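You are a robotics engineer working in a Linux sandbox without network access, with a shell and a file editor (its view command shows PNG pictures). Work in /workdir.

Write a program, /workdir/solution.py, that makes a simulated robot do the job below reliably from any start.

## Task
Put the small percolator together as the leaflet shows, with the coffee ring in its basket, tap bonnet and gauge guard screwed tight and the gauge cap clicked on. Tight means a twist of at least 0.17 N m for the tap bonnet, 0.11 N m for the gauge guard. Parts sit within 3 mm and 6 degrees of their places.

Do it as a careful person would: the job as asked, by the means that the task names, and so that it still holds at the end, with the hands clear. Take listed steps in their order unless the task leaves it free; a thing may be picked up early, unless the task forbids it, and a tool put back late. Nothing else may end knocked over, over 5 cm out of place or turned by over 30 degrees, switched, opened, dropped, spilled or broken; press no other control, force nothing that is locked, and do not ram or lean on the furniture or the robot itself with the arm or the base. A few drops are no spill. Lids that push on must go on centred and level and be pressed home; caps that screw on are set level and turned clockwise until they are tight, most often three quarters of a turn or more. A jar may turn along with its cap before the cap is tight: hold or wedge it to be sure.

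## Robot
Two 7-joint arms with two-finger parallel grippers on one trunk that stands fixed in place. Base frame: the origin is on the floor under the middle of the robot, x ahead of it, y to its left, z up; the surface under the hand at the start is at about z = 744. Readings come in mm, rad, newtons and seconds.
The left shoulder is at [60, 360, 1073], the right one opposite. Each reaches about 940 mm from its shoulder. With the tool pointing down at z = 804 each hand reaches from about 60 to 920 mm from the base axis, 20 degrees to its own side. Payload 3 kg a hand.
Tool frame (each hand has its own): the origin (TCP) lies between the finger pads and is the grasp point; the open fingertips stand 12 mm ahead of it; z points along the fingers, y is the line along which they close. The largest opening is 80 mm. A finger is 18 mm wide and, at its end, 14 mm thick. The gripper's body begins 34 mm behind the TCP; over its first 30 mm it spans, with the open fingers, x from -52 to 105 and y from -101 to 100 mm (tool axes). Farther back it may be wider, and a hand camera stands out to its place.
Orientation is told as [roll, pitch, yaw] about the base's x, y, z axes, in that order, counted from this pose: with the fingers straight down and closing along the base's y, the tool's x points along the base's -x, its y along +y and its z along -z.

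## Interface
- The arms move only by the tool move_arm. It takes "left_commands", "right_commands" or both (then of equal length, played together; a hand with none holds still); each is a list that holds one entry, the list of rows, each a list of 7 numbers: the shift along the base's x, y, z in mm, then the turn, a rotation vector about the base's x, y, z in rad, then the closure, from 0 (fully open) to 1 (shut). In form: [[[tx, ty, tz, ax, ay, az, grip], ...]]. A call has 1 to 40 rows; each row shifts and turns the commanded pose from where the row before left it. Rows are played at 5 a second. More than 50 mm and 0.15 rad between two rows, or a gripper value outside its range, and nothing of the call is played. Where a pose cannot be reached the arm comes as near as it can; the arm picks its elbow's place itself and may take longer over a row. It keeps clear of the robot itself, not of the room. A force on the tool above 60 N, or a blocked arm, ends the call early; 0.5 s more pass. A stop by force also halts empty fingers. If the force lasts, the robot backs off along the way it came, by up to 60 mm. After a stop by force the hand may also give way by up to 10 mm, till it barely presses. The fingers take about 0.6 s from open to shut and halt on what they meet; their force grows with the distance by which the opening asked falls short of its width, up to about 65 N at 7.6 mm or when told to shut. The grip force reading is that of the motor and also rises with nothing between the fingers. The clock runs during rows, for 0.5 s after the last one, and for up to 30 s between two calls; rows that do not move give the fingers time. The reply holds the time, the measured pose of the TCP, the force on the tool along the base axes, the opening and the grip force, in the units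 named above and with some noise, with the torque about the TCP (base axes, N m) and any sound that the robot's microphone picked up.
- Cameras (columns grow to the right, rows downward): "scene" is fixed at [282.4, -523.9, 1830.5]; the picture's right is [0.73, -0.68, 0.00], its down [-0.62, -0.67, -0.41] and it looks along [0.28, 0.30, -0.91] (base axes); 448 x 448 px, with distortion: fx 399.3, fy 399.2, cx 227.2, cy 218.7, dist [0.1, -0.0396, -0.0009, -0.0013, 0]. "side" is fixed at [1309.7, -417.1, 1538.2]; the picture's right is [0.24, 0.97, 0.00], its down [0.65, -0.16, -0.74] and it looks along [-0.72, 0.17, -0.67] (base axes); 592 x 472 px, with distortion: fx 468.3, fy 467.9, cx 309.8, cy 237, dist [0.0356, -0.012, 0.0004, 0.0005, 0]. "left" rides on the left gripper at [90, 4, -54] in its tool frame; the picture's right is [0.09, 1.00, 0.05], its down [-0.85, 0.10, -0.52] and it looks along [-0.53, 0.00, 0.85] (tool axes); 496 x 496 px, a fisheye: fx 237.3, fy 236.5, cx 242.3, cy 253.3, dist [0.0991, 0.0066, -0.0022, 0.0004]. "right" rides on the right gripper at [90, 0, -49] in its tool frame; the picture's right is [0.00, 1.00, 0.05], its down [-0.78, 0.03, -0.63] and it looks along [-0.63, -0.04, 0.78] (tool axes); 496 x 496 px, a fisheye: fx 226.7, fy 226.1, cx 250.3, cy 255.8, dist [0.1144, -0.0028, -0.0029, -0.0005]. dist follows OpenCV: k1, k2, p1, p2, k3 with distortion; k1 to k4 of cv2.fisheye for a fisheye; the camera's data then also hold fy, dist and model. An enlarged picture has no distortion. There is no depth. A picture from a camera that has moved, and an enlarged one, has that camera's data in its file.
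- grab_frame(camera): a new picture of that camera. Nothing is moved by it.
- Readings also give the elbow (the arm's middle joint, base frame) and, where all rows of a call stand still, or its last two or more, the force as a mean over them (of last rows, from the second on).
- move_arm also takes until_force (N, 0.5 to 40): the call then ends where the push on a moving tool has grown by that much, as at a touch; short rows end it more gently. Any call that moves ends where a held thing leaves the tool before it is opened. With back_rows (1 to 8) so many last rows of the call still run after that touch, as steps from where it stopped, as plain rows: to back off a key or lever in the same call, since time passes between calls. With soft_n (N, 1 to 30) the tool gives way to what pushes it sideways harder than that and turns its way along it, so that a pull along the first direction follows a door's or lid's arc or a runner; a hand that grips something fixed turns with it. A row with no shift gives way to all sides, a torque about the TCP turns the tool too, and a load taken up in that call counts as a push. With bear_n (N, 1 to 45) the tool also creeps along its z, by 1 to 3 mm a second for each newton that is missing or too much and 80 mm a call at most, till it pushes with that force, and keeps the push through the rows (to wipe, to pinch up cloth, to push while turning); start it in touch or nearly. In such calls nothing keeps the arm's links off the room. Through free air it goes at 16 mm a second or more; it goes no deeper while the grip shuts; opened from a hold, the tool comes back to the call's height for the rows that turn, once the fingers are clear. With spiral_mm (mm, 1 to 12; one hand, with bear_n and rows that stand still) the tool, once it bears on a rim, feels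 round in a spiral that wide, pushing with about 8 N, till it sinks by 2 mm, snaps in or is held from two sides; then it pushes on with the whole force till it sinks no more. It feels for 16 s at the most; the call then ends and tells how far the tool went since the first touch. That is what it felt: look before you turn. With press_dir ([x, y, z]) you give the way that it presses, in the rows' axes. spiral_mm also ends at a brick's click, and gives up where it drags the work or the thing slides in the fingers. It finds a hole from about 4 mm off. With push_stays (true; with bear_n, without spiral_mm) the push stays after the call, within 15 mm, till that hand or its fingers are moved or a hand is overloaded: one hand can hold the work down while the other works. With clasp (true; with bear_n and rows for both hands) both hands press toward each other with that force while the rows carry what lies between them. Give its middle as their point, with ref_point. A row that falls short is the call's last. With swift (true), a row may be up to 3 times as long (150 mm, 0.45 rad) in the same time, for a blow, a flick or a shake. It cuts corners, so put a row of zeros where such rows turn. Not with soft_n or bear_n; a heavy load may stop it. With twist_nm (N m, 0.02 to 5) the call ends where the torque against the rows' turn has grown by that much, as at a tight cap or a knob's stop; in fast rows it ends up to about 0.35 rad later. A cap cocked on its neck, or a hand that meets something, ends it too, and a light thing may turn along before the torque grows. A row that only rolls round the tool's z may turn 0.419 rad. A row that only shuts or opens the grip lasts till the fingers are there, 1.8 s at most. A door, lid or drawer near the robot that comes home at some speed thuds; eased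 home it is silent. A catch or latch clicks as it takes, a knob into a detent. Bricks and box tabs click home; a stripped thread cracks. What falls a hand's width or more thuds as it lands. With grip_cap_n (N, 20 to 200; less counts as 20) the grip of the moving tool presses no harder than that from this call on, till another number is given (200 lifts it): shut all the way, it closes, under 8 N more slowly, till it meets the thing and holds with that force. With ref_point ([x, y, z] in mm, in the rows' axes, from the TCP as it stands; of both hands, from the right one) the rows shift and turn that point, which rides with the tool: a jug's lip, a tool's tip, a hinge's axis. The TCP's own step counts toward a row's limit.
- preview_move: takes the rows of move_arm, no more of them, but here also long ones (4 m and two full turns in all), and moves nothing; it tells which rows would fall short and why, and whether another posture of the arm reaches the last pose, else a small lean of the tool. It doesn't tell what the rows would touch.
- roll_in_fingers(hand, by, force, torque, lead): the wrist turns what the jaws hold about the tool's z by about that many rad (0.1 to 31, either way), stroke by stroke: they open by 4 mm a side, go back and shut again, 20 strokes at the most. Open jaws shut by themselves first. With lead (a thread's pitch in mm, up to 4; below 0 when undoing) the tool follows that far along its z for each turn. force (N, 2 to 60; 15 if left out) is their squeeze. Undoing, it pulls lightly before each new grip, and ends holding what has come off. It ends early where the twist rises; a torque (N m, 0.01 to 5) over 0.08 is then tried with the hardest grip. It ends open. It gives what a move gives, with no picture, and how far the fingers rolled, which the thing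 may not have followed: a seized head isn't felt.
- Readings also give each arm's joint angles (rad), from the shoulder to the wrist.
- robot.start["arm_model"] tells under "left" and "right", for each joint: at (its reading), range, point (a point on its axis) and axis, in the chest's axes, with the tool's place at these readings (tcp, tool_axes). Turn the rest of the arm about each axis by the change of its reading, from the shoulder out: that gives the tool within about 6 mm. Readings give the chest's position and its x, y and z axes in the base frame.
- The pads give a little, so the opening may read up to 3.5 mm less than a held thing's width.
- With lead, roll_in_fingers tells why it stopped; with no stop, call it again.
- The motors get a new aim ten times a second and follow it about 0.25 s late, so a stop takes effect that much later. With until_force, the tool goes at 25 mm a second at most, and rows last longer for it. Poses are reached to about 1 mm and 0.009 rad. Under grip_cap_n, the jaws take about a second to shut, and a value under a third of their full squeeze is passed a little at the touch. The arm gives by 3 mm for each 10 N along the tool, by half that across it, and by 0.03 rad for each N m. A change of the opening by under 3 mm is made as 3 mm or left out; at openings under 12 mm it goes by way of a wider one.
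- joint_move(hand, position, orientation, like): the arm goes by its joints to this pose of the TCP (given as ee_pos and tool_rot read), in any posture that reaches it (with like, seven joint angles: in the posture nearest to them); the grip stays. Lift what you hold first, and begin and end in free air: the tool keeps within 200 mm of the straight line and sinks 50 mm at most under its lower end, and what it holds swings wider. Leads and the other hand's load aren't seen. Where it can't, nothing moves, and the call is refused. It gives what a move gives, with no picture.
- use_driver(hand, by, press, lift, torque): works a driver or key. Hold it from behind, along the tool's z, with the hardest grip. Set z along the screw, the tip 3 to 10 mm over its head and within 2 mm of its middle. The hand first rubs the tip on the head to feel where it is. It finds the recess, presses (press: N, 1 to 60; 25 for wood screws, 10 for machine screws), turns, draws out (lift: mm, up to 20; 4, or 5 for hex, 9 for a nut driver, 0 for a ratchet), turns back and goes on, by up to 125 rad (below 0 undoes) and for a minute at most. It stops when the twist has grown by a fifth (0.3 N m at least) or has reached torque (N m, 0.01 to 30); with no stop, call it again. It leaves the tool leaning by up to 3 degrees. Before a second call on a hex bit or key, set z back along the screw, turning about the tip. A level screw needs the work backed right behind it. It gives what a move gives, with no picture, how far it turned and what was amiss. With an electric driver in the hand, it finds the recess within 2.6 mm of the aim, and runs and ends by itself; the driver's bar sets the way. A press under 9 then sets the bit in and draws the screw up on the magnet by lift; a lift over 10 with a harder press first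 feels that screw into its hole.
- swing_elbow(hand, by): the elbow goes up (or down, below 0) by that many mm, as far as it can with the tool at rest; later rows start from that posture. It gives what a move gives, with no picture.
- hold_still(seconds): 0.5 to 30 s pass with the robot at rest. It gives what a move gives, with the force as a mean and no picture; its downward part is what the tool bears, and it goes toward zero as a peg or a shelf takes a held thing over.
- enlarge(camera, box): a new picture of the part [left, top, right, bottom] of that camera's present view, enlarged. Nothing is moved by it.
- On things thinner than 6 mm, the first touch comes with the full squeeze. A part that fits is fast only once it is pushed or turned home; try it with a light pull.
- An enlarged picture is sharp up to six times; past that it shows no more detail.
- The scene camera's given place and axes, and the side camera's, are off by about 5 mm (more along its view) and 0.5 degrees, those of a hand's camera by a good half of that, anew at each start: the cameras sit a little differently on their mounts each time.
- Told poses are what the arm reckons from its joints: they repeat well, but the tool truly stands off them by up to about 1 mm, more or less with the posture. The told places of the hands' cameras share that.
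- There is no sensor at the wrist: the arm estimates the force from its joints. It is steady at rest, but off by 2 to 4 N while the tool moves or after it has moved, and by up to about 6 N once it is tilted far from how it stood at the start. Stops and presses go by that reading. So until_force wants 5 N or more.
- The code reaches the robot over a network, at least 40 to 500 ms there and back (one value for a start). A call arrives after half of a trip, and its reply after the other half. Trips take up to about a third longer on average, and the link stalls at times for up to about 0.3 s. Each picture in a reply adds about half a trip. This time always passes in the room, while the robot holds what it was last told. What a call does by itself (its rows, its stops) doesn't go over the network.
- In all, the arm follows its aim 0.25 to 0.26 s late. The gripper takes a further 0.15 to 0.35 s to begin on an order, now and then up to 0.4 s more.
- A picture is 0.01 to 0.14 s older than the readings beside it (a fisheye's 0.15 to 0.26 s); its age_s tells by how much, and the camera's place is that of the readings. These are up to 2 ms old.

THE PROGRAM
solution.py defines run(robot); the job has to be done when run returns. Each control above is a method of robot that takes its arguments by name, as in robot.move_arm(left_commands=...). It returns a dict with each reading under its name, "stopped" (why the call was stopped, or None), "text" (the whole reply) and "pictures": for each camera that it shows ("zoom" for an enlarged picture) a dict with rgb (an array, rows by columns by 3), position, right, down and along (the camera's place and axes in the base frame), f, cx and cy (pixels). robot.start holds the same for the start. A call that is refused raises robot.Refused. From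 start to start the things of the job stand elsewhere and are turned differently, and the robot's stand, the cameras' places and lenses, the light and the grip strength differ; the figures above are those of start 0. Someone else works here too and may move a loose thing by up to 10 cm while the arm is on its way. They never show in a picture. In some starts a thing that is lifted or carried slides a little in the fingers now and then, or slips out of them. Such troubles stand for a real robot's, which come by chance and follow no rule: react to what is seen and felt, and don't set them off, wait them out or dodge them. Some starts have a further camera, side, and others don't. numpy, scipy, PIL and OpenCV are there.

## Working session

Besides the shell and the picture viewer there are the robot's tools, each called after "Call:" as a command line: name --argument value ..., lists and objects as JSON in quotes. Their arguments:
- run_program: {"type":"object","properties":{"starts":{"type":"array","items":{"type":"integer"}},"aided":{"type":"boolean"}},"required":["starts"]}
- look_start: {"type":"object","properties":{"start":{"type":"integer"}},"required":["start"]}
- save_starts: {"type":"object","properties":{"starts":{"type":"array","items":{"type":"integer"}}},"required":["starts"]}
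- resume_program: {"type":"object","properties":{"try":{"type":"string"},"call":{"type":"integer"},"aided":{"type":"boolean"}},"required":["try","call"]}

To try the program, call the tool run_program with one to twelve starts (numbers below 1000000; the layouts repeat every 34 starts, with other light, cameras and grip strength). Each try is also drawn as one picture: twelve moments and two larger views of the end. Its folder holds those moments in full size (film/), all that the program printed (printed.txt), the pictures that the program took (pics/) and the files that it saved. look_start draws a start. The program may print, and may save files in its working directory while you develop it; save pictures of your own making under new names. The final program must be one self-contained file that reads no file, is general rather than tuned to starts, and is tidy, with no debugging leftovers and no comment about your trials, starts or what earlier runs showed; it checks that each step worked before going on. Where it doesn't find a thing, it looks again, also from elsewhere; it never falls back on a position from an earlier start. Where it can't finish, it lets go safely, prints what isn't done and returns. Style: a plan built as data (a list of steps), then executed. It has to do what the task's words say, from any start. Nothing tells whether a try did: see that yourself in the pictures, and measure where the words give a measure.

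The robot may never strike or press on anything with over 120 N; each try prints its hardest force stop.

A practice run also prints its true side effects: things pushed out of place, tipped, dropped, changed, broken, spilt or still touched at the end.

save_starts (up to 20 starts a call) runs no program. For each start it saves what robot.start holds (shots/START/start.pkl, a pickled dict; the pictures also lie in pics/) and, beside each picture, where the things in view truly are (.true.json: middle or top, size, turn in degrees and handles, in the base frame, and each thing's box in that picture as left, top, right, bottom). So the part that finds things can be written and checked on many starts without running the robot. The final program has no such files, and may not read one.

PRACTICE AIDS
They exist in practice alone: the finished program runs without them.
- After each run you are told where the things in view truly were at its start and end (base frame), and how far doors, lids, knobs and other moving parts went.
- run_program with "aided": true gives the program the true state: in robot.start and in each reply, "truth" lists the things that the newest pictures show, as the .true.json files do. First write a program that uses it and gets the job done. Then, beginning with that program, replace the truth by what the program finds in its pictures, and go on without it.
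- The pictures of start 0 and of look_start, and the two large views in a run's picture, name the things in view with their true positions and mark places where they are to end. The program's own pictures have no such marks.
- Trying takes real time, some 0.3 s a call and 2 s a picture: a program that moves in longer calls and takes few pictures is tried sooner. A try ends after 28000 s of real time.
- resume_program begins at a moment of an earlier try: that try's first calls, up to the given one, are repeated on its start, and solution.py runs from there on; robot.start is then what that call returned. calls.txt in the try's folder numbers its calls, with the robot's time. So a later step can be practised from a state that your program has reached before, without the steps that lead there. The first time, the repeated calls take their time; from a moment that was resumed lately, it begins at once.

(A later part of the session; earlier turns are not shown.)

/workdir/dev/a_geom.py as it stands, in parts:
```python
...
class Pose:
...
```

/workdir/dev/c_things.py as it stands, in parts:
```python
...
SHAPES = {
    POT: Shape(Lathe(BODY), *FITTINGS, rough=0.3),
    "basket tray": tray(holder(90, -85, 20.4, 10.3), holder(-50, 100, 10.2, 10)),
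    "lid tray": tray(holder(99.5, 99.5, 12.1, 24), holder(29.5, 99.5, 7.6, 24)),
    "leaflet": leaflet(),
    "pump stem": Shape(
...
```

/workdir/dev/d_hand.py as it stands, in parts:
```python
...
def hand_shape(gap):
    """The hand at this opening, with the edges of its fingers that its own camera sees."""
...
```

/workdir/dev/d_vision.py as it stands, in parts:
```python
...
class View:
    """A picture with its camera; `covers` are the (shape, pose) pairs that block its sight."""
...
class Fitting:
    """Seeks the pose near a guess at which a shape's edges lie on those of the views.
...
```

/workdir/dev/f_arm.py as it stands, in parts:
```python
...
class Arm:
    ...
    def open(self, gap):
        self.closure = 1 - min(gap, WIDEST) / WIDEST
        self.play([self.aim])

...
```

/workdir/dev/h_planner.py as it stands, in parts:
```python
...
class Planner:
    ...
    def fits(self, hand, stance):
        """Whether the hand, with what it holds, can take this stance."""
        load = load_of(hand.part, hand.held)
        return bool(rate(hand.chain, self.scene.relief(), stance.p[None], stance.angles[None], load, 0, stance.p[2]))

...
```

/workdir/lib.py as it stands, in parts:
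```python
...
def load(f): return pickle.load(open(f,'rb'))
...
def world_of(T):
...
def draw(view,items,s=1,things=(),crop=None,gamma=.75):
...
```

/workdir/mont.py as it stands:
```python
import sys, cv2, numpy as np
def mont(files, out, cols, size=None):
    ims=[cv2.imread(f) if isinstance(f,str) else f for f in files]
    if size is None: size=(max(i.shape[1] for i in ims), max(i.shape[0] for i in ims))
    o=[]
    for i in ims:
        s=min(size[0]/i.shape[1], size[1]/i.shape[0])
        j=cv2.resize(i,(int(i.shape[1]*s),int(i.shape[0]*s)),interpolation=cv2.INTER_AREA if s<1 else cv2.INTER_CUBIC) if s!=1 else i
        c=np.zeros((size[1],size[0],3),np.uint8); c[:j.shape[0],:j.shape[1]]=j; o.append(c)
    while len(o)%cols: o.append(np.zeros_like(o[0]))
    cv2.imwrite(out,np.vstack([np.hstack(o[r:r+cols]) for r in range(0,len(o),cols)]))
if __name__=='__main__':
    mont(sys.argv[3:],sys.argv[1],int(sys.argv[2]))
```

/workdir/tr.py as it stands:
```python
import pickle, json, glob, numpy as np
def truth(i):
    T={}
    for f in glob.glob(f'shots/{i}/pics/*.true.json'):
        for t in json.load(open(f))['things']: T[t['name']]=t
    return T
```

```bash
cd /workdir && cat dev/i_scout.py; cat lib.py
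```

```text
# ---------------------------------------------------------------- getting about and looking

class Scout:
    """Moves the hands about and keeps the scene up to date."""

    def __init__(self, robot):
        self.robot, self.scene = robot, Scene(TABLE)
        self.hands = [Hand(robot, side) for side in ("left", "right")]
        self.planner = Planner(self.hands, self.scene)

    def berth(self, hand):
        """Where a hand waits out of the way."""
        bearing = 0.85 * np.sign(hand.chain.shoulder[1])
        return Stance(vec(*(hand.chain.shoulder + 400 * level(bearing))[:2], self.scene.table + HIGH), bearing)

    def way(self, hand, start, goal):
        load = load_of(hand.part, hand.held) if hand.part else finger_points(hand.gap, hand.gap)
        return route(hand.chain, self.scene.relief(), start, goal, load)

    def travel(self, hand, goal):
        way = [goal] if hand.offset(goal) < 10 else self.way(hand, hand.stance, goal)
        if not way:
            via = replace(self.berth(hand), yaw=0.0).shifted(vec(150, -hand.chain.shoulder[1], 0))
            legs = self.way(hand, hand.stance, via), self.way(hand, via, goal)
            if not all(legs):
                raise Trouble(f"the {hand.side} hand has no free way")
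            way = legs[0] + legs[1]
        other = self.hands[hand is self.hands[0]]
        if min((stance.p[1] - other.aim.p[1]) * np.sign(hand.chain.shoulder[1]) for stance in way) < 430:
            self.park(other)
        D.log("  travel", hand.side, goal.p, np.degrees(goal.angles).round())  #D
        hand.follow(way)

    def park(self, hand):
        if hand.offset(self.berth(hand)) > 30:
            way = self.way(hand, hand.stance, self.berth(hand))
            if not way:
                raise Trouble(f"the {hand.side} hand has no free way")
            hand.follow(way)

    def visit(self, point, height, tried):
        """Takes a hand to where it sees the point from a new side."""
        hand, stance = self.planner.lookout(vec(*point[:2], self.scene.table), height, tried)
        self.travel(hand, stance)
        tried.append(hand.pose.out(hand.bracket.p))
        return hand

    def survey(self):
        """Finds the pot, the trays, the leaflet and all parts."""
        scene, tried = self.scene, []
        for hand in self.hands:
            calibrated = hand.calibrate()
            if hand.aim.p[2] < TABLE + HIGH or not calibrated:
                hand.shift(max(TABLE + HIGH - hand.aim.p[2], 30) * UP)
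            calibrated or hand.calibrate()
        views = [hand.frame() for hand in self.hands]
        views += [View(picture) for name, picture in self.robot.start["pictures"].items() if name in ("scene", "side")]
        for point in ((600, 200), (600, -400), (750, -100), None):
            if scene.sketch(views):
                break
            if not point:
                raise Trouble("the pot, the trays and the leaflet were not all found")
            views.append(self.visit(point, HIGH, tried).frame())
        D.scene(scene)  #D
        pot = [hand.zoom(scene.cloud(POT), 20) for hand in self.hands]
        scene.level(pot, [scene.poses[POT]])
        for index, tray in enumerate(TRAYS):
            hand = self.visit(scene.poses[tray].p, HIGH, [])
            pot.append(hand.zoom(scene.cloud(POT)))
            scene.level(pot, [scene.poses[POT]])
            frame = hand.frame()
            for name in (tray, "leaflet"):
                scene.refine(name, [frame], 10)
            self.search(hand, [name for name in PARTS if PARTS[name].tray == index], scene.poses[tray].p, 300, frame)
            tried.append(frame.eye)
        for name in PARTS:
            if name not in scene.poses and not self.find(name, scene.poses[TRAYS[PARTS[name].tray]].p, 300, tried):
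                raise Trouble(f"the {name} was not found")
        scene.turn_trays()
        D.scene(scene)  #D

    def examine(self, hand, name, pose, reach=4):
        view = hand.zoom(pose.out(SHAPES[name].cloud), reach + 6)
        fit = self.scene.fit(name, pose, [view], reach, spin=True)
        D.fit("examine", name, fit, pose)  #D
        return fit

    def spot(self, hand, name, areas):
        """Seeks a part in these (view, middle, radius), and notes it if an enlarged view bears it out."""
        scene, best = self.scene, best_of([])
        for rests in (STANDING, SHAPES[name].lying):
            if rests and best.match < SURE:
                fits = [scene.fit(name, guess, [view], 5) for view, middle, radius in areas
                        for guess in scene.guesses(name, [view], middle, radius, rests, 5 if len(areas) == 1 else 2)]
                for fit in sorted(fits, key=lambda fit: -fit.match)[:3]:
                    if fit.match > 0.15 and fit.sight > 0.4 and best.match < SURE:
                        best = best_of([best, self.examine(hand, name, fit.pose)])
        if best.match > SEEN and best.sight > 0.4:
            scene.note(name, best.pose)

    def search(self, hand, names, middle, radius, frame=None):
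        """Seeks these parts in a circle from where the hand is: first all of it at once, then piece by piece."""
        middle, names = vec(*middle[:2], self.scene.table), sorted(names, key=lambda name: -SHAPES[name].size)
        pieces = [(middle + 0.7 * radius * way, 0.5 * radius) for way in [AXIS, *level(np.arange(6) * pi / 3)]]
        for circles in [[(middle, radius)]] + [pieces] * (radius > 200):
            names = [name for name in names if name not in self.scene.poses]
            areas = [(frame or hand.frame() if size > 200 else hand.zoom(at + circle(size, 20), 20), at, size)
                     for at, size in circles if names]
            for name in names:
                self.spot(hand, name, areas)

    def find(self, name, near, radius, tried=()):
        """Seeks a part from one place after another, first around the given point."""
        tried, scene = list(tried), self.scene
        around = sorted((scene.poses[thing].p for thing in (POT, *TRAYS)), key=lambda point: norm(point - near))
        D.log("FIND", name, near, radius)  #D
        for middle, size, height in ([(near, radius, CLEAR + 50), (near, 300, HIGH), (near, radius, CLEAR + 50)]
                                     + [(point, 350, HIGH) for point in around]):
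            missing = [other for other in PARTS if other not in scene.poses]
            self.search(self.visit(middle, height, tried), missing, middle, size)
            if name in scene.poses:
                return True
        return False

    def review(self, hand, point):
        """Checks what stands around a point, and seeks what is gone; tells whether all was in its place."""
        frame, scene, before = hand.frame(), self.scene, self.scene.loose()
        for tray in TRAYS:
            if norm((scene.poses[tray].p - point)[:2]) < 260:
                scene.refine(tray, [frame], 3)
        for name, pose in before.items():
            fit = scene.fit(name, pose, [frame], 3) if norm((pose.p - point)[:2]) < 260 else best_of([])
            if fit.sight > 0.6 and (fit.match < SEEN or norm(fit.pose.p - pose.p) > 4):
                D.fit("suspect", name, fit, pose)  #D
                fit = self.examine(hand, name, pose)
                if fit.match > SEEN:
                    scene.note(name, fit.pose)
                elif fit.match < FAINT and fit.sight > 0.5:
                    scene.forget(name)
        for name, pose in before.items():
            self.search(hand, [name], pose.p, SHOVE)
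        for name, pose in before.items():
            name in scene.poses or self.find(name, pose.p, SHOVE, [frame.eye])
        return (norm(hand.pose.p - frame.tool.p) < 2
                and all(name in scene.poses and norm(scene.poses[name].p - pose.p) < 6 for name, pose in before.items()))


import pickle,glob,time,sys,json,os
from mont import mont
from tr import truth
for f in os.environ.get('PARTS','a_geom b_kin c_shapes c_things c_parts d_vision d_hand e_plan g_scene h_planner').split():
    exec(compile(open(f'dev/{f}.py').read(),f'dev/{f}.py','exec'))
class _D:
    def __getattr__(s,n): return lambda *a,**k: None
D=_D()
np.set_printoptions(suppress=True,precision=2,linewidth=200)
def load(f): return pickle.load(open(f,'rb'))
TRUE = {"pump stem": "pump stem", "stem spring": "stem spring", "basket": "coffee basket", "coffee ring": "coffee filter ring",
        "spreader plate": "spreader plate", "lid": "percolator lid", "seat cup": "tap seat cup", "tap spring": "tap spring",
        "bonnet": "tap bonnet", "gauge guard": "gauge guard", "sight tube": "sight tube", "gauge cap": "gauge cap"}
def world_of(T):
    if isinstance(T,list): T={t['name']:t for t in T}
    W = {}
    for n, m in TRUE.items():
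        if m in T:
            t = T[m]
            R = turn(rad(t["yaw"]) * UP) @ turn(vec(0, rad(t["tilt"]), 0))
            W[n] = Pose(vec(*t["centre"]) - R[:, 2] * t["size"][2] / 2, R)
    if "small percolator" in T:
        t = T["small percolator"]; a = rad(t["yaw"])
        W["percolator"] = upright((t["centre"][0] - 28.5 * sin(a), t["centre"][1] + 28.5 * cos(a), t["foot_top_z"][0]), a - pi / 2)
    for n in ("basket tray", "lid tray"):
        if n in T:
            W[n] = upright((*T[n]["centre"][:2], T[n]["foot_top_z"][0]), rad(T[n]["yaw"]+90))
    if "percolator leaflet" in T:
        t = T["percolator leaflet"]; a = rad(t["yaw"] + 90)
        W["leaflet"] = upright(vec(*t["centre"][:2], t["foot_top_z"][0]) - 96 * level(a), a)
    return W
def draw(view,items,s=1,things=(),crop=None,gamma=.75):
    im=cv2.resize((255*(view.rgb[:,:,::-1]/255.)**gamma).astype(np.uint8),None,fx=s,fy=s,interpolation=cv2.INTER_CUBIC); U=[]
    for shape,pose in items:
        p,t,_=edges_in_sight(shape,pose,view,things)
        if not len(p): continue
        m=view.match(pose.out(p)[None],(t@pose.R.T)[None],.3*view.scale(pose.p))[0]
        for u,k in zip(view.project(pose.out(p)),m):
            cv2.circle(im,tuple(int(v) for v in np.rint(((u+.5)*s-.5)*8)),int(6*max(1,s*.7)),(0,255,0) if k>.35 else (255,0,255),-1,cv2.LINE_AA,3); U.append(u*s)
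    if crop and U:
        U=np.array(U); c=(U.min(0)+U.max(0))/2; h=(U.max(0)-U.min(0)).max()/2+crop*s; a=np.maximum(c-h,0).astype(int); b=(c+h).astype(int); im=im[a[1]:b[1],a[0]:b[0]]
    return im
def cont(view):
    return cv2.cvtColor((255*norm(view.contours)).astype(np.uint8),cv2.COLOR_GRAY2BGR)
def toolpose(st,h): return Pose(np.array(st[h+'_ee_pos'],float),Rotation.from_euler('xyz',st[h+'_tool_rot']).as_matrix()@TOOL_DOWN)
def survey(i):
    D=load(f'runs/010_start{i}/survey.pkl'); V={}
    for h in ('left','right'):
        m,q=find_mount([View(D[f'{h}_fin{s}'][0]) for s in (1,-1)],toolpose(D[h+'_0'][1],h),80.)
        for k,(c,st) in D.items():
            if k.startswith(h): V[k]=View(c,m,[(hand_shape(80.),toolpose(st,h))])
        V[h]=(m,q)
    return V
SURVEYS=[0,1,4,9,12,13,14,16,21,27,29,31]
def closeups():
    out=[]
    for i in (8,28,6,14):
        D=load(f'runs/015_start{i}/views.pkl'); M={}
        for h in ('left','right'):
            M[h],q=find_mount([View(D[f'{h}_fin{s}'][0]) for s in (1,-1)],toolpose(D[h+'_0'][1],h),80.)
        for k,(c,st,T,h) in D.items():
            if k.endswith(':z'):
                cov=[(hand_shape(80.),toolpose(st,h))]; f=D.get(k[:-1]+'f')
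                out.append((i,k.split(':')[1],View(c,M[h],cov),f and View(f[0],M[h],cov),world_of(T)))
    return out
def others(W,*n): return [(SHAPES[k],p) for k,p in W.items() if k not in n]
def spinfit(shape,pose,V,doubt,th,reach):
    d=list(doubt); 
    if shape.spins>1 and pose.lean<.5: d[5]=.5
    return max((Fitting(shape,pose@upright((0,0,0),k*2*pi/shape.spins),V,d,th).solve(reach) for k in range(shape.spins)),key=lambda f:f.match)
def world(n): return {k:Pose(*v) for k,v in load('worlds.pkl')[n].items()}
def topdown(sc,mark=None,half=260):
    m=sc.relief().maps[0]-sc.table; im=cv2.applyColorMap((np.sqrt(m.clip(0)/270)*255).clip(0,255).astype(np.uint8),cv2.COLORMAP_TURBO)
    c=((sc.poses[mark].p[:2]-Relief.CORNER)/2).astype(int); cv2.circle(im,(int(c[1]),int(c[0])),9,(255,255,255),1); h=half//2
    return im[c[0]-h:c[0]+h,c[1]-h:c[1]+h][::-1,::-1].copy()
```

```bash
cd /workdir && for s in 8 2 13; do echo == $s; sed -n '/STEP fit seat cup/,$p' runs/016_start$s/log.txt | cut -c1-150 | head -36; done
```

```text
== 8
 191  280 STEP fit seat cup
 191  280  plan left direct [30.  0. 22.] [30. -0. 22.] 7.37
 193  288   travel left [470.64 268.66 927.67] [30.  0. 22.]
 197  295     refine basket tray m 0.87 s 0.83 d [ 0.9  0.6 -0.6] lean 0.1 err [ 1.2 -2.7 -0. ] #122
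 197  295   travel left [470.64 268.66 824.13] [30.  0. 22.]
 199  297     refine basket tray m 0.83 s 0.59 d [ 0.5 -0.  -0.3] lean 0.1 err [ 1.7 -2.7 -0.3] #123
 200  297     refine seat cup m 0.84 s 0.80 d [ 2.5  1.  -1. ] lean 0.0 err [ 1.2 -2.7  0.7] #124
 200  297  plan left direct [-150.    0.   22.] [30.  0. 22.] 7.31
 200  297   TROUBLE the left hand has no free way
 201  300  plan left direct [-150.    0.   22.] [30.  0. 22.] 7.36
 201  300   travel left [475.36 270.95 927.67] [-150.    0.   22.]
 217  321     refine basket tray m 0.86 s 0.54 d [ 1.9  5.2 -0.1] lean 0.1 err [ 3.7  2.4 -0.4] #125
 217  321     suspect bonnet m 0.53 s 1.00 d [-1.4  6.2 -0. ] lean 0.0 err [-2.   4.   1.6] #126
 218  321     examine bonnet m 0.65 s 1.00 d [-1.6  5.3 -0.1] lean 0.0 err [-2.2  3.1  1.5] #127
 218  321     suspect seat cup m 0.78 s 0.97 d [-3.5  6.4  0. ] lean 0.0 err [-2.3  3.7  0.7] #128
 219  321     examine seat cup m 0.93 s 0.97 d [-4.   5.7  0. ] lean 0.0 err [-2.7  3.   0.7] #129
 219  321     suspect tap spring m 0.47 s 1.00 d [-1.4  5.8 -0. ] lean 0.0 err [-2.5  3.6  1.5] #130
 220  321     examine tap spring m 0.70 s 1.00 d [-1.9  5.  -0.1] lean 0.0 err [-3.   2.9  1.4] #131
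 220  321  plan left direct [-150.    0.   22.] [30.  0. 22.] 6.22
 220  321   travel left [471.4  276.68 927.67] [-150.    0.   22.]
 222  324     refine basket tray m 0.82 s 0.53 d [-0.2  0.4  0. ] lean 0.1 err [ 3.5  2.8 -0.3] #132
 222  324   travel left [471.4  276.68 823.11] [-150.    0.   22.]
 224  326     refine basket tray m 0.39 s 0.44 d [3.7 1.  0.2] lean 0.0 err [ 7.2  3.8 -0.2] #133
 224  326     suspect bonnet m 0.48 s 0.83 d [ 0.4  1.3 -0.7] lean 0.0 err [-1.7  4.4  0.8] #134
 225  326     examine bonnet m 0.69 s 0.75 d [-1.3  0.  -1.7] lean 0.0 err [-3.5  3.1 -0.2] #135
 225  326     suspect tap spring m 0.44 s 1.00 d [ 0.9  1.6 -0.1] lean 0.0 err [-2.1  4.5  1.3] #136
 226  326     examine tap spring m 0.73 s 1.00 d [ 0.9  1.6 -0.4] lean 0.0 err [-2.1  4.5  1. ] #137
 227  326     refine seat cup m 0.85 s 0.96 d [-0.7  0.1 -1.1] lean 0.0 err [-3.4  3.1 -0.4] #138
 227  326  plan left direct [-150.    0.   22.] [30. -0. 22.] 5.84
 229  331     at seat cup m 0.82 s 0.93 d [-0.2 -0.   0.2] lean 0.0 err [ 1.2 -4.5 -0.2] #139
 230  334   shut gap 4.5 miss [-0.41  0.25 -0.5 ]
 231  334     held seat cup m 0.28 s 0.78 d [ 1.3 -1.6  0.2] lean 1.7 err [ 2.5 -1.6 -1.5] #140
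 231  334   TROUBLE the seat cup is not seen in the fingers
 232  336   travel left [601.68 213.3  834.72] [-15.  -0.  22.]
 244  350     held seat cup m 0.18 s 0.91 d [ 0.  -1.7  0.2] lean 0.1 err [ 0.6 -0.9 -1.1] #141
 245  353   travel left [601.68 213.3  834.72] [-15.  -0.  22.]
== 2
 207  261 STEP fit seat cup
 207  261  plan left direct [-30.   0.  22.] [ 0.  0. 22.] 5.84
 209  270   travel left [486.7  442.26 922.68] [-30.   0.  22.]
 212  275     refine basket tray m 0.78 s 1.00 d [-2.2  0.5  0.2] lean 0.0 err [ 1.1 -0.6 -0.9] #142
 212  275     suspect seat cup m 0.74 s 1.00 d [-3.9  1.5 -0. ] lean 0.0 err [-0.1 -0.8  3.7] #143
 213  275     examine seat cup m 0.06 s 1.00 d [-3.1  1.5 -0.2] lean 0.0 err [ 0.8 -0.9  3.5] #144
 213  275     suspect tap spring m 0.21 s 1.00 d [-1.8 -1.9 -0. ] lean 0.0 err [-0.4 -1.5 -0.2] #145
 214  275     examine tap spring m 0.68 s 1.00 d [ 2.6 -2.9 -0. ] lean 0.0 err [ 4.1 -2.6 -0.2] #146
 216  275     examine seat cup m 0.08 s 1.00 d [ 0.6 -0.1 -0.1] lean 0.0 err [ 1.2 -1.2  2.6] #147
 217  275     examine seat cup m 0.03 s 1.00 d [ 0.8 -0.2 -0.1] lean 0.0 err [ 1.2 -1.2  2.6] #148
 218  275     examine seat cup m 0.21 s 1.00 d [ 2.6 -0.7 -5. ] lean 91.2 err [ 12.2  -7.4 -12. ] #149
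 219  275     examine seat cup m 0.11 s 1.00 d [0.4 0.6 0.9] lean 96.1 err [ 5.8  8.  -6.4] #150
 219  275 FIND seat cup [487.83 441.61 742.72] 120.0
 219  275   travel left [486.53 377.87 972.68] [90.  0.  0.]
 223  284     examine seat cup m 0.82 s 1.00 d [-0.1  0.3 -0. ] lean 0.0 err [0.2 0.1 2.6] #151
 223  284  plan left direct [-30.   0.  22.] [ 0. -0. 22.] 5.61
 223  284   travel left [483.02 444.79 922.68] [-30.   0.  22.]
 226  291     refine basket tray m 0.81 s 1.00 d [-0.1  0.3  0.2] lean 0.1 err [ 1.  -0.4 -0.7] #152
 226  291     suspect tap spring m 0.23 s 1.00 d [-0.8  0.5 -0. ] lean 0.0 err [ 3.3 -2.  -0.2] #153
 227  291     examine tap spring m 0.66 s 1.00 d [-0.2  0.3 -0.1] lean 0.0 err [ 3.9 -2.2 -0.2] #154
 227  291   travel left [483.02 444.79 819.08] [-30.   0.  22.]
 229  293     refine basket tray m 0.77 s 0.84 d [ 0.8 -0.7  1. ] lean 0.1 err [ 1.7 -1.1  0.3] #155
 229  293     suspect bonnet m 0.45 s 1.00 d [-2.1  3.  -0.4] lean 0.0 err [-0.7  1.8  3.2] #156
 230  293     examine bonnet m 0.70 s 1.00 d [-0.9  1.8 -1.3] lean 0.0 err [0.6 0.7 2.2] #157
 230  293     suspect tap spring m 0.00 s 0.93 d [-0.3  0.3 -0. ] lean 0.0 err [ 3.6 -2.  -0.2] #158
 231  293     examine tap spring m 0.62 s 0.91 d [ 4.3 -1.3  0.1] lean 0.0 err [ 8.1 -3.5 -0.2] #159
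 232  293     refine seat cup m 0.76 s 0.96 d [ 1.  -0.3 -0.9] lean 0.0 err [ 1.2 -0.1  1.8] #160
 232  293  plan left direct [-30.   0.  22.] [ 0. -0. 22.] 3.94
 234  297     at seat cup m 0.67 s 0.94 d [ 0.7  0.2 -0.6] lean 0.0 err [1.8 0.7 1.2] #161
 235  300   shut gap 4.2 miss [ 0.94 -0.96 -0.55]
 236  300     held seat cup m 0.34 s 0.73 d [-0.1  3.3  0.1] lean 1.5 err [1.  3.9 1.1] #162
 237  302   travel left [632.31  89.7  924.64] [ 0. -1. 22.]
 244  309     held seat cup m 0.19 s 0.93 d [ 2.2 -4.6 -2.3] lean 7.9 err [ 3.5 -1.  -1.9] #163
 244  309   TROUBLE the seat cup is not seen in the fingers
 245  311   travel left [641.08 432.06 829.39] [15. -1. 22.]
 248  316     held seat cup m 0.18 s 0.90 d [-0.5  0.  -0.3] lean 0.5 err [0.8 4.1 0.5] #164
== 13
 271  349 STEP fit seat cup
 271  349  plan left direct [-15.   0.  15.] [-15.  -0.  15.] 5.95
 273  356   travel left [673.71 242.09 919.36] [-15.   0.  15.]
 276  362     refine basket tray m 0.89 s 0.39 d [ 1.  -0.4 -0. ] lean 0.0 err [-0.2 -1.7 -1.4] #150
 276  362   travel left [673.71 242.09 814.36] [-15.   0.  15.]
 278  363     refine basket tray m 0.95 s 0.31 d [1.6 0.1 0. ] lean 0.0 err [ 1.3 -1.6 -1.4] #151
 279  363     refine seat cup m 0.94 s 1.00 d [ 1.4 -0.8  0.2] lean 0.0 err [ 0.9 -2.  -2.2] #152
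 279  363  plan left direct [-15.   0.  22.] [-30.  -0.  22.] 4.8
 279  363   travel left [674.69 241.39 919.36] [-15.   0.  22.]
 281  366     refine basket tray m 0.95 s 0.36 d [-1.8 -0.8 -0. ] lean 0.0 err [-0.5 -2.4 -1.4] #153
 281  366   travel left [674.69 241.39 814.36] [-15.   0.  22.]
 283  368     refine basket tray m 0.95 s 0.31 d [ 2.4 -0.1  0.1] lean 0.0 err [ 1.9 -2.4 -1.3] #154
 284  368     refine seat cup m 0.88 s 1.00 d [ 0.3 -0.1  0.2] lean 0.0 err [ 1.3 -2.1 -2. ] #155
 284  368  plan left direct [-15.   0.  22.] [-30.  -0.  22.] 4.07
 286  371     at seat cup m 0.81 s 1.00 d [-0.1  0.   0.1] lean 0.0 err [ 1.7 -1.7 -1.9] #156
 287  373   shut gap 4.3 miss [-0.39  0.08 -0.44]
 288  373     held seat cup m 0.29 s 0.93 d [-5.1  1.7  2.3] lean 2.5 err [-4.   1.9  0.4] #157
 288  373   TROUBLE the seat cup is not seen in the fingers
 289  375   travel left [574.85 169.18 826.34] [-15.  -0.  22.]
 291  377     held seat cup m 0.15 s 0.93 d [-1.9  1.4  0.3] lean 3.2 err [-0.7  1.1 -1.2] #158
 292  379   travel left [574.85 169.18 826.34] [-15.  -0.  22.]
 294  380     held seat cup m 0.17 s 0.92 d [-1.3 -3.5 -0. ] lean 5.0 err [ 0.5 -3.4 -1.5] #159
 294  380   TROUBLE the seat cup is not seen in the fingers
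 295  382   travel left [574.85 169.18 826.34] [-15.  -0.  22.]
 297  383     held seat cup m 0.17 s 0.90 d [-1.6 -3.4  0.1] lean 5.6 err [-0.4 -3.8 -1.1] #160
 298  385   travel left [574.85 169.18 826.34] [-15.  -0.  22.]
 300  386     held seat cup m 0.13 s 0.94 d [-0.3  1.3 -0.3] lean 1.0 err [ 1.4  0.8 -1.8] #161
 300  386   TROUBLE the seat cup is not seen in the fingers
 301  388   travel left [574.85 169.18 826.34] [-15.  -0.  22.]
 303  389     held seat cup m 0.13 s 0.94 d [-0.3  1.2 -0.3] lean 0.8 err [ 1.   0.6 -1.8] #162
 304  391   travel left [574.85 169.18 826.34] [-15.  -0.  22.]
 306  392     held seat cup m 0.15 s 0.94 d [-1.4  1.4  0.1] lean 3.5 err [-0.2  1.1 -1.4] #163
 306  392   TROUBLE the seat cup is not seen in the fingers
 307  394   travel left [574.85 169.18 826.34] [-15.  -0.  22.]
 309  394     held seat cup m 0.13 s 0.94 d [-0.2  1.2 -0.4] lean 0.7 err [ 1.7  1.  -2. ] #164
 310  396   travel left [574.85 169.18 826.34] [-15.  -0.  22.]
```

```bash
cd /workdir && sed -n '/STEP fit stem spring/,/STEP fit seat cup/p' runs/016_start8/log.txt | cut -c1-150 | grep -v "refine\|travel"; ls runs/016_start8/pics | head -5; cat mont.py
```

```text
  56   68 STEP fit stem spring
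  56   68  plan left direct [45.  0.  8.] [45. -0.  8.] 7.89
  59   75     suspect bonnet m 0.48 s 0.82 d [ 1.9 -0.2 -0. ] lean 0.0 err [ 3.8 -2.7  1.7] #35
  60   75     examine bonnet m 0.58 s 0.78 d [ 1.6  0.5 -0. ] lean 0.0 err [ 3.5 -2.   1.7] #36
  60   75     suspect tap spring m 0.41 s 1.00 d [ 1.5 -0.1 -0. ] lean 0.0 err [ 3.2 -2.2  1.7] #37
  61   75     examine tap spring m 0.59 s 1.00 d [ 1.8  0.2 -0.1] lean 0.0 err [ 3.5 -1.9  1.6] #38
  64   78  plan left direct [45.  0.  8.] [45. -0.  8.] 6.17
  66   84     at stem spring m 0.70 s 0.97 d [ 1.4 -0.1 -1.4] lean 0.0 err [ 1.1 -3.4  0. ] #41
  68   88   shut gap 18.2 miss [ 0.49  1.23 -2.44]
  69   88     held stem spring m 0.65 s 0.79 d [ 0.7 -3.9  0. ] lean 0.7 err [ 1.3 -3.2 -0.1] #42
  73   94     held stem spring m 0.54 s 0.87 d [ 2.3  0.1 -1.3] lean 0.9 err [ 3.5 -3.1 -1.7] #43
  73   94     pot percolator m 0.59 s 0.94 d [ 4.6 -1.6  0.3] lean 0.2 err [ 0.  -2.8  1. ] #44
  73   94     onto pump stem m 0.56 s 0.79 d [-0.9 -1.1  0.3] lean 0.7 err [-0.4 -3.2  0.6] #45
  75   96     held stem spring m 0.57 s 0.88 d [-2.2 -0.2  1.2] lean 1.1 err [ 1.7 -3.6 -0.7] #46
  75   96     pot percolator m 0.75 s 0.05 d [-0.2  0.   0.4] lean 0.2 err [-0.2 -2.8  1.3] #47
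  75   96     onto pump stem m 0.65 s 0.58 d [-0.1 -0.2 -0.3] lean 0.8 err [-0.7 -3.4  0.7] #48
  76  103   lowered to 179.89 floor 179.22 off [2.5  0.96] F [-0.5  0.6  2.7]
  77  103     held stem spring m 0.63 s 0.58 d [-0.2 -0.  -0. ] lean 0.0 err [ 1.2 -3.6 -0.8] #49
  77  103    TRUE [  0.2    0.92 181.  ] tilt 1 yaw -82.0 pot [626.5 -77.2 741. ] -46.0
  81  106     pot percolator m 0.61 s 0.95 d [-0.4 -0.5  0. ] lean 0.3 err [-0.6 -3.3  1.3] #50
  81  106     inspect stem spring m 0.59 s 0.70 d [ 0.4 -0.4 -1.3] lean 0.3 err [ 3.1 -2.2  0.1] #51
  81  106   off [ 0.05  0.57 -1.3 ] 0.3
  81  106    TRUE [  0.91   0.23 133.  ] tilt 0 yaw -75.0 pot [626.5 -77.2 741. ] -46.0
  81  106 STEP fit basket
  81  106  plan left direct [-30.   0.   0.] [-30.  -0.  -0.] 3.51
  84  113     suspect bonnet m 0.54 s 1.00 d [-4.1 -0.2  0. ] lean 0.0 err [-0.6 -2.2  1.7] #53
  85  113     examine bonnet m 0.52 s 1.00 d [-4.1 -0.2 -0.1] lean 0.0 err [-0.5 -2.2  1.6] #54
  85  113     suspect tap spring m 0.64 s 1.00 d [-5.8 -0.8  0. ] lean 0.0 err [-2.3 -2.7  1.6] #55
  86  113     examine tap spring m 0.69 s 1.00 d [-4.6 -0.2 -0.1] lean 0.0 err [-1.1 -2.1  1.5] #56
  88  116     suspect spreader plate m 0.77 s 0.62 d [-3.8 -1.5 -0.1] lean 0.0 err [-2.9 -3.3 -0.5] #58
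  89  116     examine spreader plate m 0.76 s 0.67 d [-3.5 -1.6 -0.2] lean 0.0 err [-2.6 -3.4 -0.6] #59
  90  116  plan left direct [-30.   0.   0.] [-30.  -0.  -0.] 1.72
  92  120     at basket m 0.70 s 0.93 d [-0.  -0.1  0.1] lean 0.0 err [ 0.  -3.9  0.1] #61
  93  123   shut gap 17.5 miss [-1.21  0.63  0.33]
  94  123     held basket m 0.72 s 0.88 d [-0.3 -4.   0.2] lean 0.2 err [ 0.3 -4.   0.2] #62
  98  129     held basket m 0.65 s 0.89 d [-0.2 -0.1 -0.1] lean 0.1 err [ 0.6 -3.9  0.7] #63
  98  129     pot percolator m 0.59 s 0.71 d [-3.  -3.4 -1.1] lean 0.3 err [ 0.1 -4.8  0.2] #64
  98  129     onto pump stem m 0.41 s 0.70 d [-0.4  1.   0. ] lean 0.2 err [ 0.1 -4.4 -0.4] #65
 100  132     held basket m 0.70 s 0.88 d [ 0.1  0.  -0.3] lean 0.4 err [ 0.2 -4.1 -0.4] #66
 100  132     pot percolator m 0.59 s 0.70 d [-0.1 -0.4 -0.5] lean 0.3 err [ 0.  -5.2 -0.3] #67
 100  132     onto pump stem m 0.42 s 0.75 d [0.2 0.4 0.1] lean 0.1 err [ 0.3 -4.4 -0.8] #68
 101  140   lowered to 150.25 floor 147.0 off [1.38 0.49] F [-2.4 -0.1  6.5]
 102  140     held basket m 0.68 s 0.86 d [-0.1  0.   0.4] lean 0.2 err [ 0.6 -3.7  0. ] #69
 102  140    TRUE [  0.2    0.92 149.5 ] tilt 0 yaw -129.0 pot [626.5 -77.2 741. ] -46.0
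 106  144     pot percolator m 0.54 s 0.66 d [ 0.1 -0.3  0.2] lean 0.3 err [ 0.1 -5.5 -0.1] #70
 106  144     inspect basket m 0.66 s 0.89 d [0.8 0.5 0.3] lean 0.5 err [-1.1 -3.4  0.2] #71
 106  144   off [-0.96  0.23  0.28] 0.45
 106  144    TRUE [  0.91   0.23 149.5 ] tilt 0 yaw -129.0 pot [626.5 -77.2 741. ] -46.0
 106  144 STEP fit coffee ring
 106  144  plan right direct [30.  0.  0.] [30. -0. -0.] 5.32
 111  158     suspect lid m 0.80 s 1.00 d [ 2.  -3.7  0.1] lean 0.0 err [-0.7 -3.3  3.3] #73
 112  158     examine lid m 0.74 s 1.00 d [ 1.8 -2.5  0.5] lean 0.0 err [-0.9 -2.1  3.7] #74
 112  158     suspect gauge guard m 0.59 s 0.71 d [ 4.8 -2.7  0. ] lean 0.0 err [ 2.5 -1.1  1.3] #75
 113  158     examine gauge guard m 0.78 s 0.70 d [ 4.2 -1.8  1. ] lean 0.0 err [ 2.  -0.2  2.3] #76
 113  158     suspect coffee ring m 0.89 s 1.00 d [ 2.5 -3.5  0.1] lean 0.0 err [-0.5 -2.6  1.7] #77
 114  158     examine coffee ring m 0.80 s 1.00 d [ 2.8 -2.7  0.4] lean 0.0 err [-0.2 -1.7  2. ] #78
 117  160  plan right direct [30.  0.  0.] [30. -0. -0.] 3.43
 119  165     at coffee ring m 0.72 s 1.00 d [-0.3  0.1  0.5] lean 0.0 err [-1.7 -1.1  4. ] #81
 121  168   shut gap 34.6 miss [-1.91 -0.47 -0.1 ]
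 122  168     held coffee ring m 0.76 s 0.82 d [-1.8  1.1  0.1] lean 1.1 err [-0.5 -1.2  3.9] #82
 126  175     held coffee ring m 0.63 s 0.82 d [-0.2 -0.  -0. ] lean 0.3 err [-1.7 -1.8  3.4] #83
 126  175     pot percolator m 0.65 s 0.26 d [0.6 0.5 1.7] lean 0.3 err [-4.  -2.4  1.6] #84
 126  175     onto basket m 0.78 s 0.87 d [0.5 0.5 0.7] lean 0.4 err [-1.8 -1.4  2.6] #85
 128  178     held coffee ring m 0.70 s 0.81 d [ 0.2 -0.   0. ] lean 0.1 err [-1.6 -1.2  3.9] #86
 128  178     pot percolator m 0.57 s 0.35 d [ 0.5 -0.   0.7] lean 0.4 err [-3.5 -2.4  2.3] #87
 128  178     onto basket m 0.76 s 0.88 d [-0.2  0.1  0.1] lean 0.3 err [-1.6 -1.3  3.3] #88
 129  181   lowered to 207.24 floor 207.19 off [ 0.91 -0.25] F [-1.2 -1.2 -3.2]
 130  181     held coffee ring m 0.75 s 0.81 d [0.1 0.1 0. ] lean 0.2 err [-1.6 -1.1  4. ] #89
 130  181    TRUE [  0.2    0.92 207.  ] tilt 1 yaw -12.0 pot [626.5 -77.2 741. ] -46.0
 134  184     pot percolator m 0.64 s 0.70 d [ 0.4 -0.1  0.6] lean 0.4 err [-3.2 -2.5  2.9] #90
 134  184     inspect coffee ring m 0.64 s 0.93 d [ 0.7  0.9 -0.6] lean 0.5 err [ 0.  -1.9  2.3] #91
 134  184   off [-1.18 -0.16 -0.59] 0.51
 134  184    TRUE [  0.91   0.23 152.  ] tilt 0 yaw -12.0 pot [626.5 -77.2 741. ] -46.0
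 134  184 STEP fit spreader plate
 134  184  plan left direct [-30.   0.   0.] [-30.  -0.   0.] 2.85
 139  198     suspect seat cup m 0.77 s 0.88 d [-3.8 -1.8 -0. ] lean 0.0 err [-1.9 -3.9  1.7] #93
 140  198     examine seat cup m 0.87 s 0.89 d [-3.2 -1.6 -0. ] lean 0.0 err [-1.2 -3.7  1.7] #94
 143  201  plan left direct [-30.   0.   0.] [-30.  -0.  -0.] 0.66
 145  206     at spreader plate m 0.79 s 0.79 d [-0.  -0.1  0.1] lean 0.0 err [ 0.2 -3.8 -0. ] #97
 146  208   shut gap 25.5 miss [-0.05  0.18 -0.83]
 147  208     held spreader plate m 0.72 s 0.54 d [-0.  -4.1  0.2] lean 0.3 err [ 0.6 -4.3 -0.4] #98
 151  215     held spreader plate m 0.63 s 0.90 d [-0.2 -0.1  0.2] lean 0.5 err [ 0.3 -3.9 -0.1] #99
 151  215     pot percolator m 0.61 s 0.36 d [-0.7 -0.8 -2.2] lean 0.3 err [-0.1 -4.8  0.7] #100
 151  215     onto basket m 0.73 s 0.71 d [ 0.1 -0.6 -1.7] lean 0.4 err [ 0.1 -3.2 -0.1] #101
 154  218     held spreader plate m 0.81 s 0.90 d [-0.1 -0.1 -0. ] lean 0.3 err [ 0.7 -4.1  0.1] #102
 154  218     pot percolator m 0.55 s 0.74 d [ 0.2 -0.1 -0.2] lean 0.3 err [-1.1 -4.8  0.5] #103
 154  218     onto basket m 0.69 s 0.70 d [ 0.6 -0.   0.2] lean 0.4 err [ 0.1 -3.2 -0. ] #104
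 155  224   lowered to 192.21 floor 189.5 off [0.73 0.17] F [-1.6 -0.4  5.1]
 156  224     held spreader plate m 0.78 s 0.90 d [0.4 0.1 0.1] lean 0.2 err [ 0.7 -4.   0. ] #105
 156  224    TRUE [ -0.5   0.2 192. ] tilt 0 yaw 63.0 pot [626.5 -77.2 741. ] -46.0
 160  228     pot percolator m 0.57 s 0.73 d [ 0.7 -0.  -0.2] lean 0.3 err [-0.4 -4.8  0.4] #106
 160  228     inspect spreader plate m 0.77 s 0.91 d [ 1.2  0.6 -0.4] lean 0.2 err [-0.8 -4.1 -0.1] #107
 160  228   off [-1.28  0.45 -0.42] 0.23
 160  228    TRUE [ -0.5   0.2 192. ] tilt 0 yaw 63.0 pot [626.5 -77.2 741. ] -46.0
 160  228 STEP fit lid
 160  228  plan right direct [15.  0.  0.] [15.  0. -0.] 2.14
 166  243     suspect gauge guard m 0.72 s 0.85 d [-3.9 -1.1 -0.1] lean 0.0 err [-1.9 -1.3  2.2] #109
 167  243     examine gauge guard m 0.86 s 0.85 d [-3.7 -0.6  0.1] lean 0.0 err [-1.7 -0.8  2.4] #110
 170  245  plan right direct [15.  0.  0.] [15.  0. -0.] 0.12
 172  248     at lid m 0.74 s 0.97 d [-0.   0.2 -0.2] lean 0.0 err [-2.7 -1.3  3.4] #113
 173  251   shut gap 33.2 miss [-0.19 -1.11 -0.41]
 174  251     held lid m 0.73 s 0.90 d [ 0.  -0.9 -0.2] lean 0.3 err [-3.  -0.9  3.1] #114
 178  258     held lid m 0.62 s 0.90 d [-0.  -0.1 -0.2] lean 0.3 err [-2.2 -1.1  3. ] #115
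 178  258     pot percolator m 0.66 s 0.14 d [-0.4  1.8  0.6] lean 0.3 err [-3.2 -2.2  1. ] #116
 180  261     held lid m 0.64 s 0.90 d [ 0.1 -0.1 -0. ] lean 0.1 err [-2.8 -1.6  3.7] #117
 180  261     pot percolator m 0.65 s 0.31 d [-0.1 -0.1  0.3] lean 0.3 err [-3.3 -2.3  1.3] #118
 181  265    > move_arm stopped in row 13 (right hand): the force on the tool changed by as much as was asked; the commanded pose now 
 181  265   lowered to 219.13 floor 215.0 off [0.13 1.2 ] F [-1.6 -1.5 -1. ]
 182  265     held lid m 0.63 s 0.90 d [0.  0.1 0.1] lean 0.2 err [-2.3 -0.6  3. ] #119
 182  265    TRUE [  0.91   0.23 217.5 ] tilt 0 yaw 106.0 pot [626.5 -77.2 741. ] -46.0
 184  269   pressed 16 to 219.2 F [-3.2 -2.4 16.1] None
 185  272   pressed 26 to 219.2 F [-5.9 -3.9 25. ] None
 186  274   pressed 35 to 219.2 F [-8.9 -5.7 33.6] None
 187  276   pressed 44 to 219.0 F [-9.8 -6.1 43.1] None
 191  280     pot percolator m 0.70 s 0.33 d [-0.1 -0.1  1.3] lean 0.3 err [-3.4 -2.5  2.6] #120
 191  280     inspect lid m 0.68 s 0.91 d [1.  1.  0.8] lean 0.3 err [-2.2 -1.5  3.4] #121
 191  280   off [-1.46 -0.01  0.81] 0.29
 191  280    TRUE [  0.2    0.92 217.5 ] tilt 0 yaw 106.0 pot [626.5 -77.2 741. ] -46.0
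 191  280 STEP fit seat cup
000_left.json
000_left.png
000_right.json
000_right.png
000_scene.json
import sys, cv2, numpy as np
def mont(files, out, cols, size=None):
    ims=[cv2.imread(f) if isinstance(f,str) else f for f in files]
    if size is None: size=(max(i.shape[1] for i in ims), max(i.shape[0] for i in ims))
    o=[]
    for i in ims:
        s=min(size[0]/i.shape[1], size[1]/i.shape[0])
        j=cv2.resize(i,(int(i.shape[1]*s),int(i.shape[0]*s)),interpolation=cv2.INTER_AREA if s<1 else cv2.INTER_CUBIC) if s!=1 else i
        c=np.zeros((size[1],size[0],3),np.uint8); c[:j.shape[0],:j.shape[1]]=j; o.append(c)
    while len(o)%cols: o.append(np.zeros_like(o[0]))
    cv2.imwrite(out,np.vstack([np.hstack(o[r:r+cols]) for r in range(0,len(o),cols)]))
if __name__=='__main__':
    mont(sys.argv[3:],sys.argv[1],int(sys.argv[2]))
```

```bash
cd /workdir && grep mount runs/016_start*/log.txt | head -8; cat > dbg.py <<'EOF'
from lib import *
def P(f): return None if f is None else Pose(*f)
class Run:
    def __init__(s,d):
        s.d=d if d.startswith('runs') else glob.glob(f'runs/{d}')[0]
        s.views,s.fits=load(s.d+'/debug.pkl')
    def view(s,i,extra=()):
        meta,mount,gap,tool,tr,n=s.views[i]
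        f=[g for g in glob.glob(f'{s.d}/pics/{n:03d}_*.png')][0]
        v=View({**meta,'rgb':cv2.imread(f)[:,:,::-1].copy()},P(mount),[(hand_shape(gap),P(tool))]+[(SHAPES[a],P(b)) for a,b in extra])
        v.tool,v.gap,v.truth=P(tool),gap,world_of(tr) if tr else {}
        return v
    def fitting(s,k):
        tag,name,(guess,vs,doubt,things,about,reach),pose,match=s.fits[k]
        return Fitting(SHAPES[name],P(guess),[s.view(i,e) for i,e in vs],doubt,[(SHAPES[a],P(b)) for a,b in things],P(about)),reach,P(pose)
    def pic(s,k,crop=25,pose=None,which=-1,bare=False):
        F,reach,p=s.fitting(k); v=F.views[which]
        im=draw(v,[] if bare else [(F.shape,pose or p)],1,F.things,crop).copy()
        cv2.putText(im,f'#{k} {s.fits[k][0]} {s.fits[k][4]:.2f}',(3,14),0,.5,(0,255,255),1); return im
if __name__=='__main__':
    ims=[]; crop=int(os.environ.get('CROP',40)); size=int(os.environ.get('SIZE',330))
    for a in sys.argv[1:]:
        d,ks=a.split(':'); r=Run(d)
        ims+=[r.pic(int(k.rstrip('b')),crop,bare=k.endswith('b')) for k in ks.split(',')]
    mont(ims,'v/dbg.png',min(len(ims),int(os.environ.get('COLS',4))),(size,size))
EOF
export OMP_NUM_THREADS=1; python3 dbg.py 016_start8:139,140,141 016_start13:157,158 016_start20:44,45,46
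```

```text
runs/016_start13/log.txt:   2    0 mount left 0.0 [10.06 11.75 -1.95] [ 0. -0.  0.]
runs/016_start13/log.txt:   5    2 mount left 0.0 [10.06 11.75 -1.94] [ 0. -0.  0.]
runs/016_start13/log.txt:   7    2 mount right 0.0 [ 8.24 13.11 -1.79] [-0.  0. -0.]
runs/016_start13/log.txt:  10    4 mount right 0.0 [ 8.25 13.11 -1.79] [ 0.  0. -0.]
runs/016_start2/log.txt:   2    0 mount left 0.0 [ 9.88 11.89 -1.99] [ 0. -0.  0.]
runs/016_start2/log.txt:   5    2 mount left 0.0 [ 9.88 11.89 -2.  ] [ 0. -0. -0.]
runs/016_start2/log.txt:   7    2 mount right 0.0 [ 8.73 12.82 -1.6 ] [-0.  0. -0.]
runs/016_start2/log.txt:  10    4 mount right 0.0 [ 8.73 12.82 -1.59] [-0.  0.  0.]Traceback (most recent call last):
  File "/workdir/dbg.py", line 24, in <module>
    ims+=[r.pic(int(k.rstrip('b')),crop,bare=k.endswith('b')) for k in ks.split(',')]
          ~~~~~^^^^^^^^^^^^^^^^^^^^^^^^^^^^^^^^^^^^^^^^^^^^^^
  File "/workdir/dbg.py", line 17, in pic
    F,reach,p=s.fitting(k); v=F.views[which]
              ~~~~~~~~~^^^
  File "/workdir/dbg.py", line 15, in fitting
    return Fitting(SHAPES[name],P(guess),[s.view(i,e) for i,e in vs],doubt,[(SHAPES[a],P(b)) for a,b in things],P(about)),reach,P(pose)
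                                          ~~~~~~^^^^^
  File "/workdir/dbg.py", line 9, in view
    f=[g for g in glob.glob(f'{s.d}/pics/{n:03d}_*.png')][0]
      ~~~~~~~~~~~~~~~~~~~~~~~~~~~~~~~~~~~~~~~~~~~~~~~~~~~^^^
IndexError: list index out of range
```

View /workdir/v/dbg.png

```text
The path /workdir/v/dbg.png does not exist. Please provide a valid path.
```

```bash
cd /workdir && ls runs/016_start8/pics | grep png | tr '\n' ' ' | cut -c1-1500; echo; ls runs/016_start8/pics | wc -l; du -sh runs/016_start8/*; python3 -c "
import pickle
v,f=pickle.load(open('runs/016_start8/debug.pkl','rb')); print(len(v), list(v)[:20])"; head -20 runs/016_start8/calls.txt | cut -c1-120; df -h . | tail -1
```

```text
000_left.png 000_right.png 000_scene.png 000_side.png 001_zoom.png 002_zoom.png 004_zoom.png 005_zoom.png 006_zoom.png 007_zoom.png 009_zoom.png 010_zoom.png 011_left.png 012_right.png 014_zoom.png 016_zoom.png 020_zoom.png 021_left.png 022_zoom.png 023_zoom.png 024_zoom.png 025_zoom.png 027_zoom.png 028_zoom.png 029_zoom.png 033_zoom.png 034_right.png 035_zoom.png 036_zoom.png 037_zoom.png 038_zoom.png 039_zoom.png 043_left.png 044_zoom.png 047_zoom.png 050_zoom.png 056_left.png 057_zoom.png 059_zoom.png 062_zoom.png 065_zoom.png 066_left.png 070_left.png 071_zoom.png 072_zoom.png 075_left.png 076_zoom.png 079_zoom.png 082_zoom.png 086_left.png 087_zoom.png 090_zoom.png 093_zoom.png 096_zoom.png 097_left.png 101_left.png 102_zoom.png 103_zoom.png 106_left.png 107_zoom.png 108_zoom.png 110_zoom.png 113_zoom.png 116_left.png 117_zoom.png 120_zoom.png 123_zoom.png 126_zoom.png 127_left.png 133_right.png 134_zoom.png 135_zoom.png 136_zoom.png 138_right.png 140_zoom.png 142_zoom.png 145_zoom.png 149_right.png 150_zoom.png 152_zoom.png 155_zoom.png 158_zoom.png 159_right.png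 165_left.png 166_zoom.png 168_left.png 169_zoom.png 172_zoom.png 174_zoom.png 177_left.png 178_zoom.png 182_zoom.png 184_zoom.png 187_zoom.png 188_left.png 196_right.png 197_zoom.png 199_right.png 200_zoom.png 202_zoom.png 204_zoom.png 208_right.png 209_zoom.png 211_zoom.png 213_zoom.png 222_zoom.png 223_right.png 230_left.png 232_left.png 233_zoom.png 252_left.png 253_zoom.png 254_zoom.png 255_zoom.png 257_le

278
8.0K	runs/016_start8/calls.txt
508K	runs/016_start8/debug.pkl
2.6M	runs/016_start8/film
1.2M	runs/016_start8/film.png
28K	runs/016_start8/log.txt
44M	runs/016_start8/pics
4.0K	runs/016_start8/printed.txt
92K	runs/016_start8/solution.py
135 [1, 2, 4, 5, 6, 7, 9, 10, 11, 12, 13, 14, 17, 18, 19, 20, 21, 22, 23, 24]
1 0.1 s enlarge
2 0.4 s enlarge
3 1.5 s move_arm
4 1.9 s enlarge
5 2.1 s enlarge
6 2.5 s enlarge
7 2.8 s enlarge
8 3.9 s move_arm
9 4.3 s enlarge
10 4.5 s enlarge
11 4.9 s grab_frame
12 5.2 s grab_frame
13 13.0 s enlarge
14 13.3 s enlarge
15 18.8 s move_arm
16 20.7 s move_arm
17 21.1 s enlarge
18 22.2 s grab_frame
19 22.7 s enlarge
20 23.2 s enlarge
/dev/vda        252G  2.7G   79G   4% /
```

```bash
cd /workdir && python3 - <<'EOF'
s=open('dbg.py').read()
s=s.replace("f=[g for g in glob.glob(f'{s.d}/pics/{n:03d}_*.png')][0]","f=s.files[n-1]")
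s=s.replace("        s.views,s.fits=load(s.d+'/debug.pkl')","        s.views,s.fits=load(s.d+'/debug.pkl')\n        num=lambda g:int(os.path.basename(g).split('_')[0])\n        s.files=sorted([g for g in glob.glob(s.d+'/pics/*.png') if num(g)],key=num)")
open('dbg.py','w').write(s)
EOF
export OMP_NUM_THREADS=1; python3 dbg.py 016_start8:139,140,141 016_start13:157,158 016_start20:44,45,46
```

```text
(no output)
```

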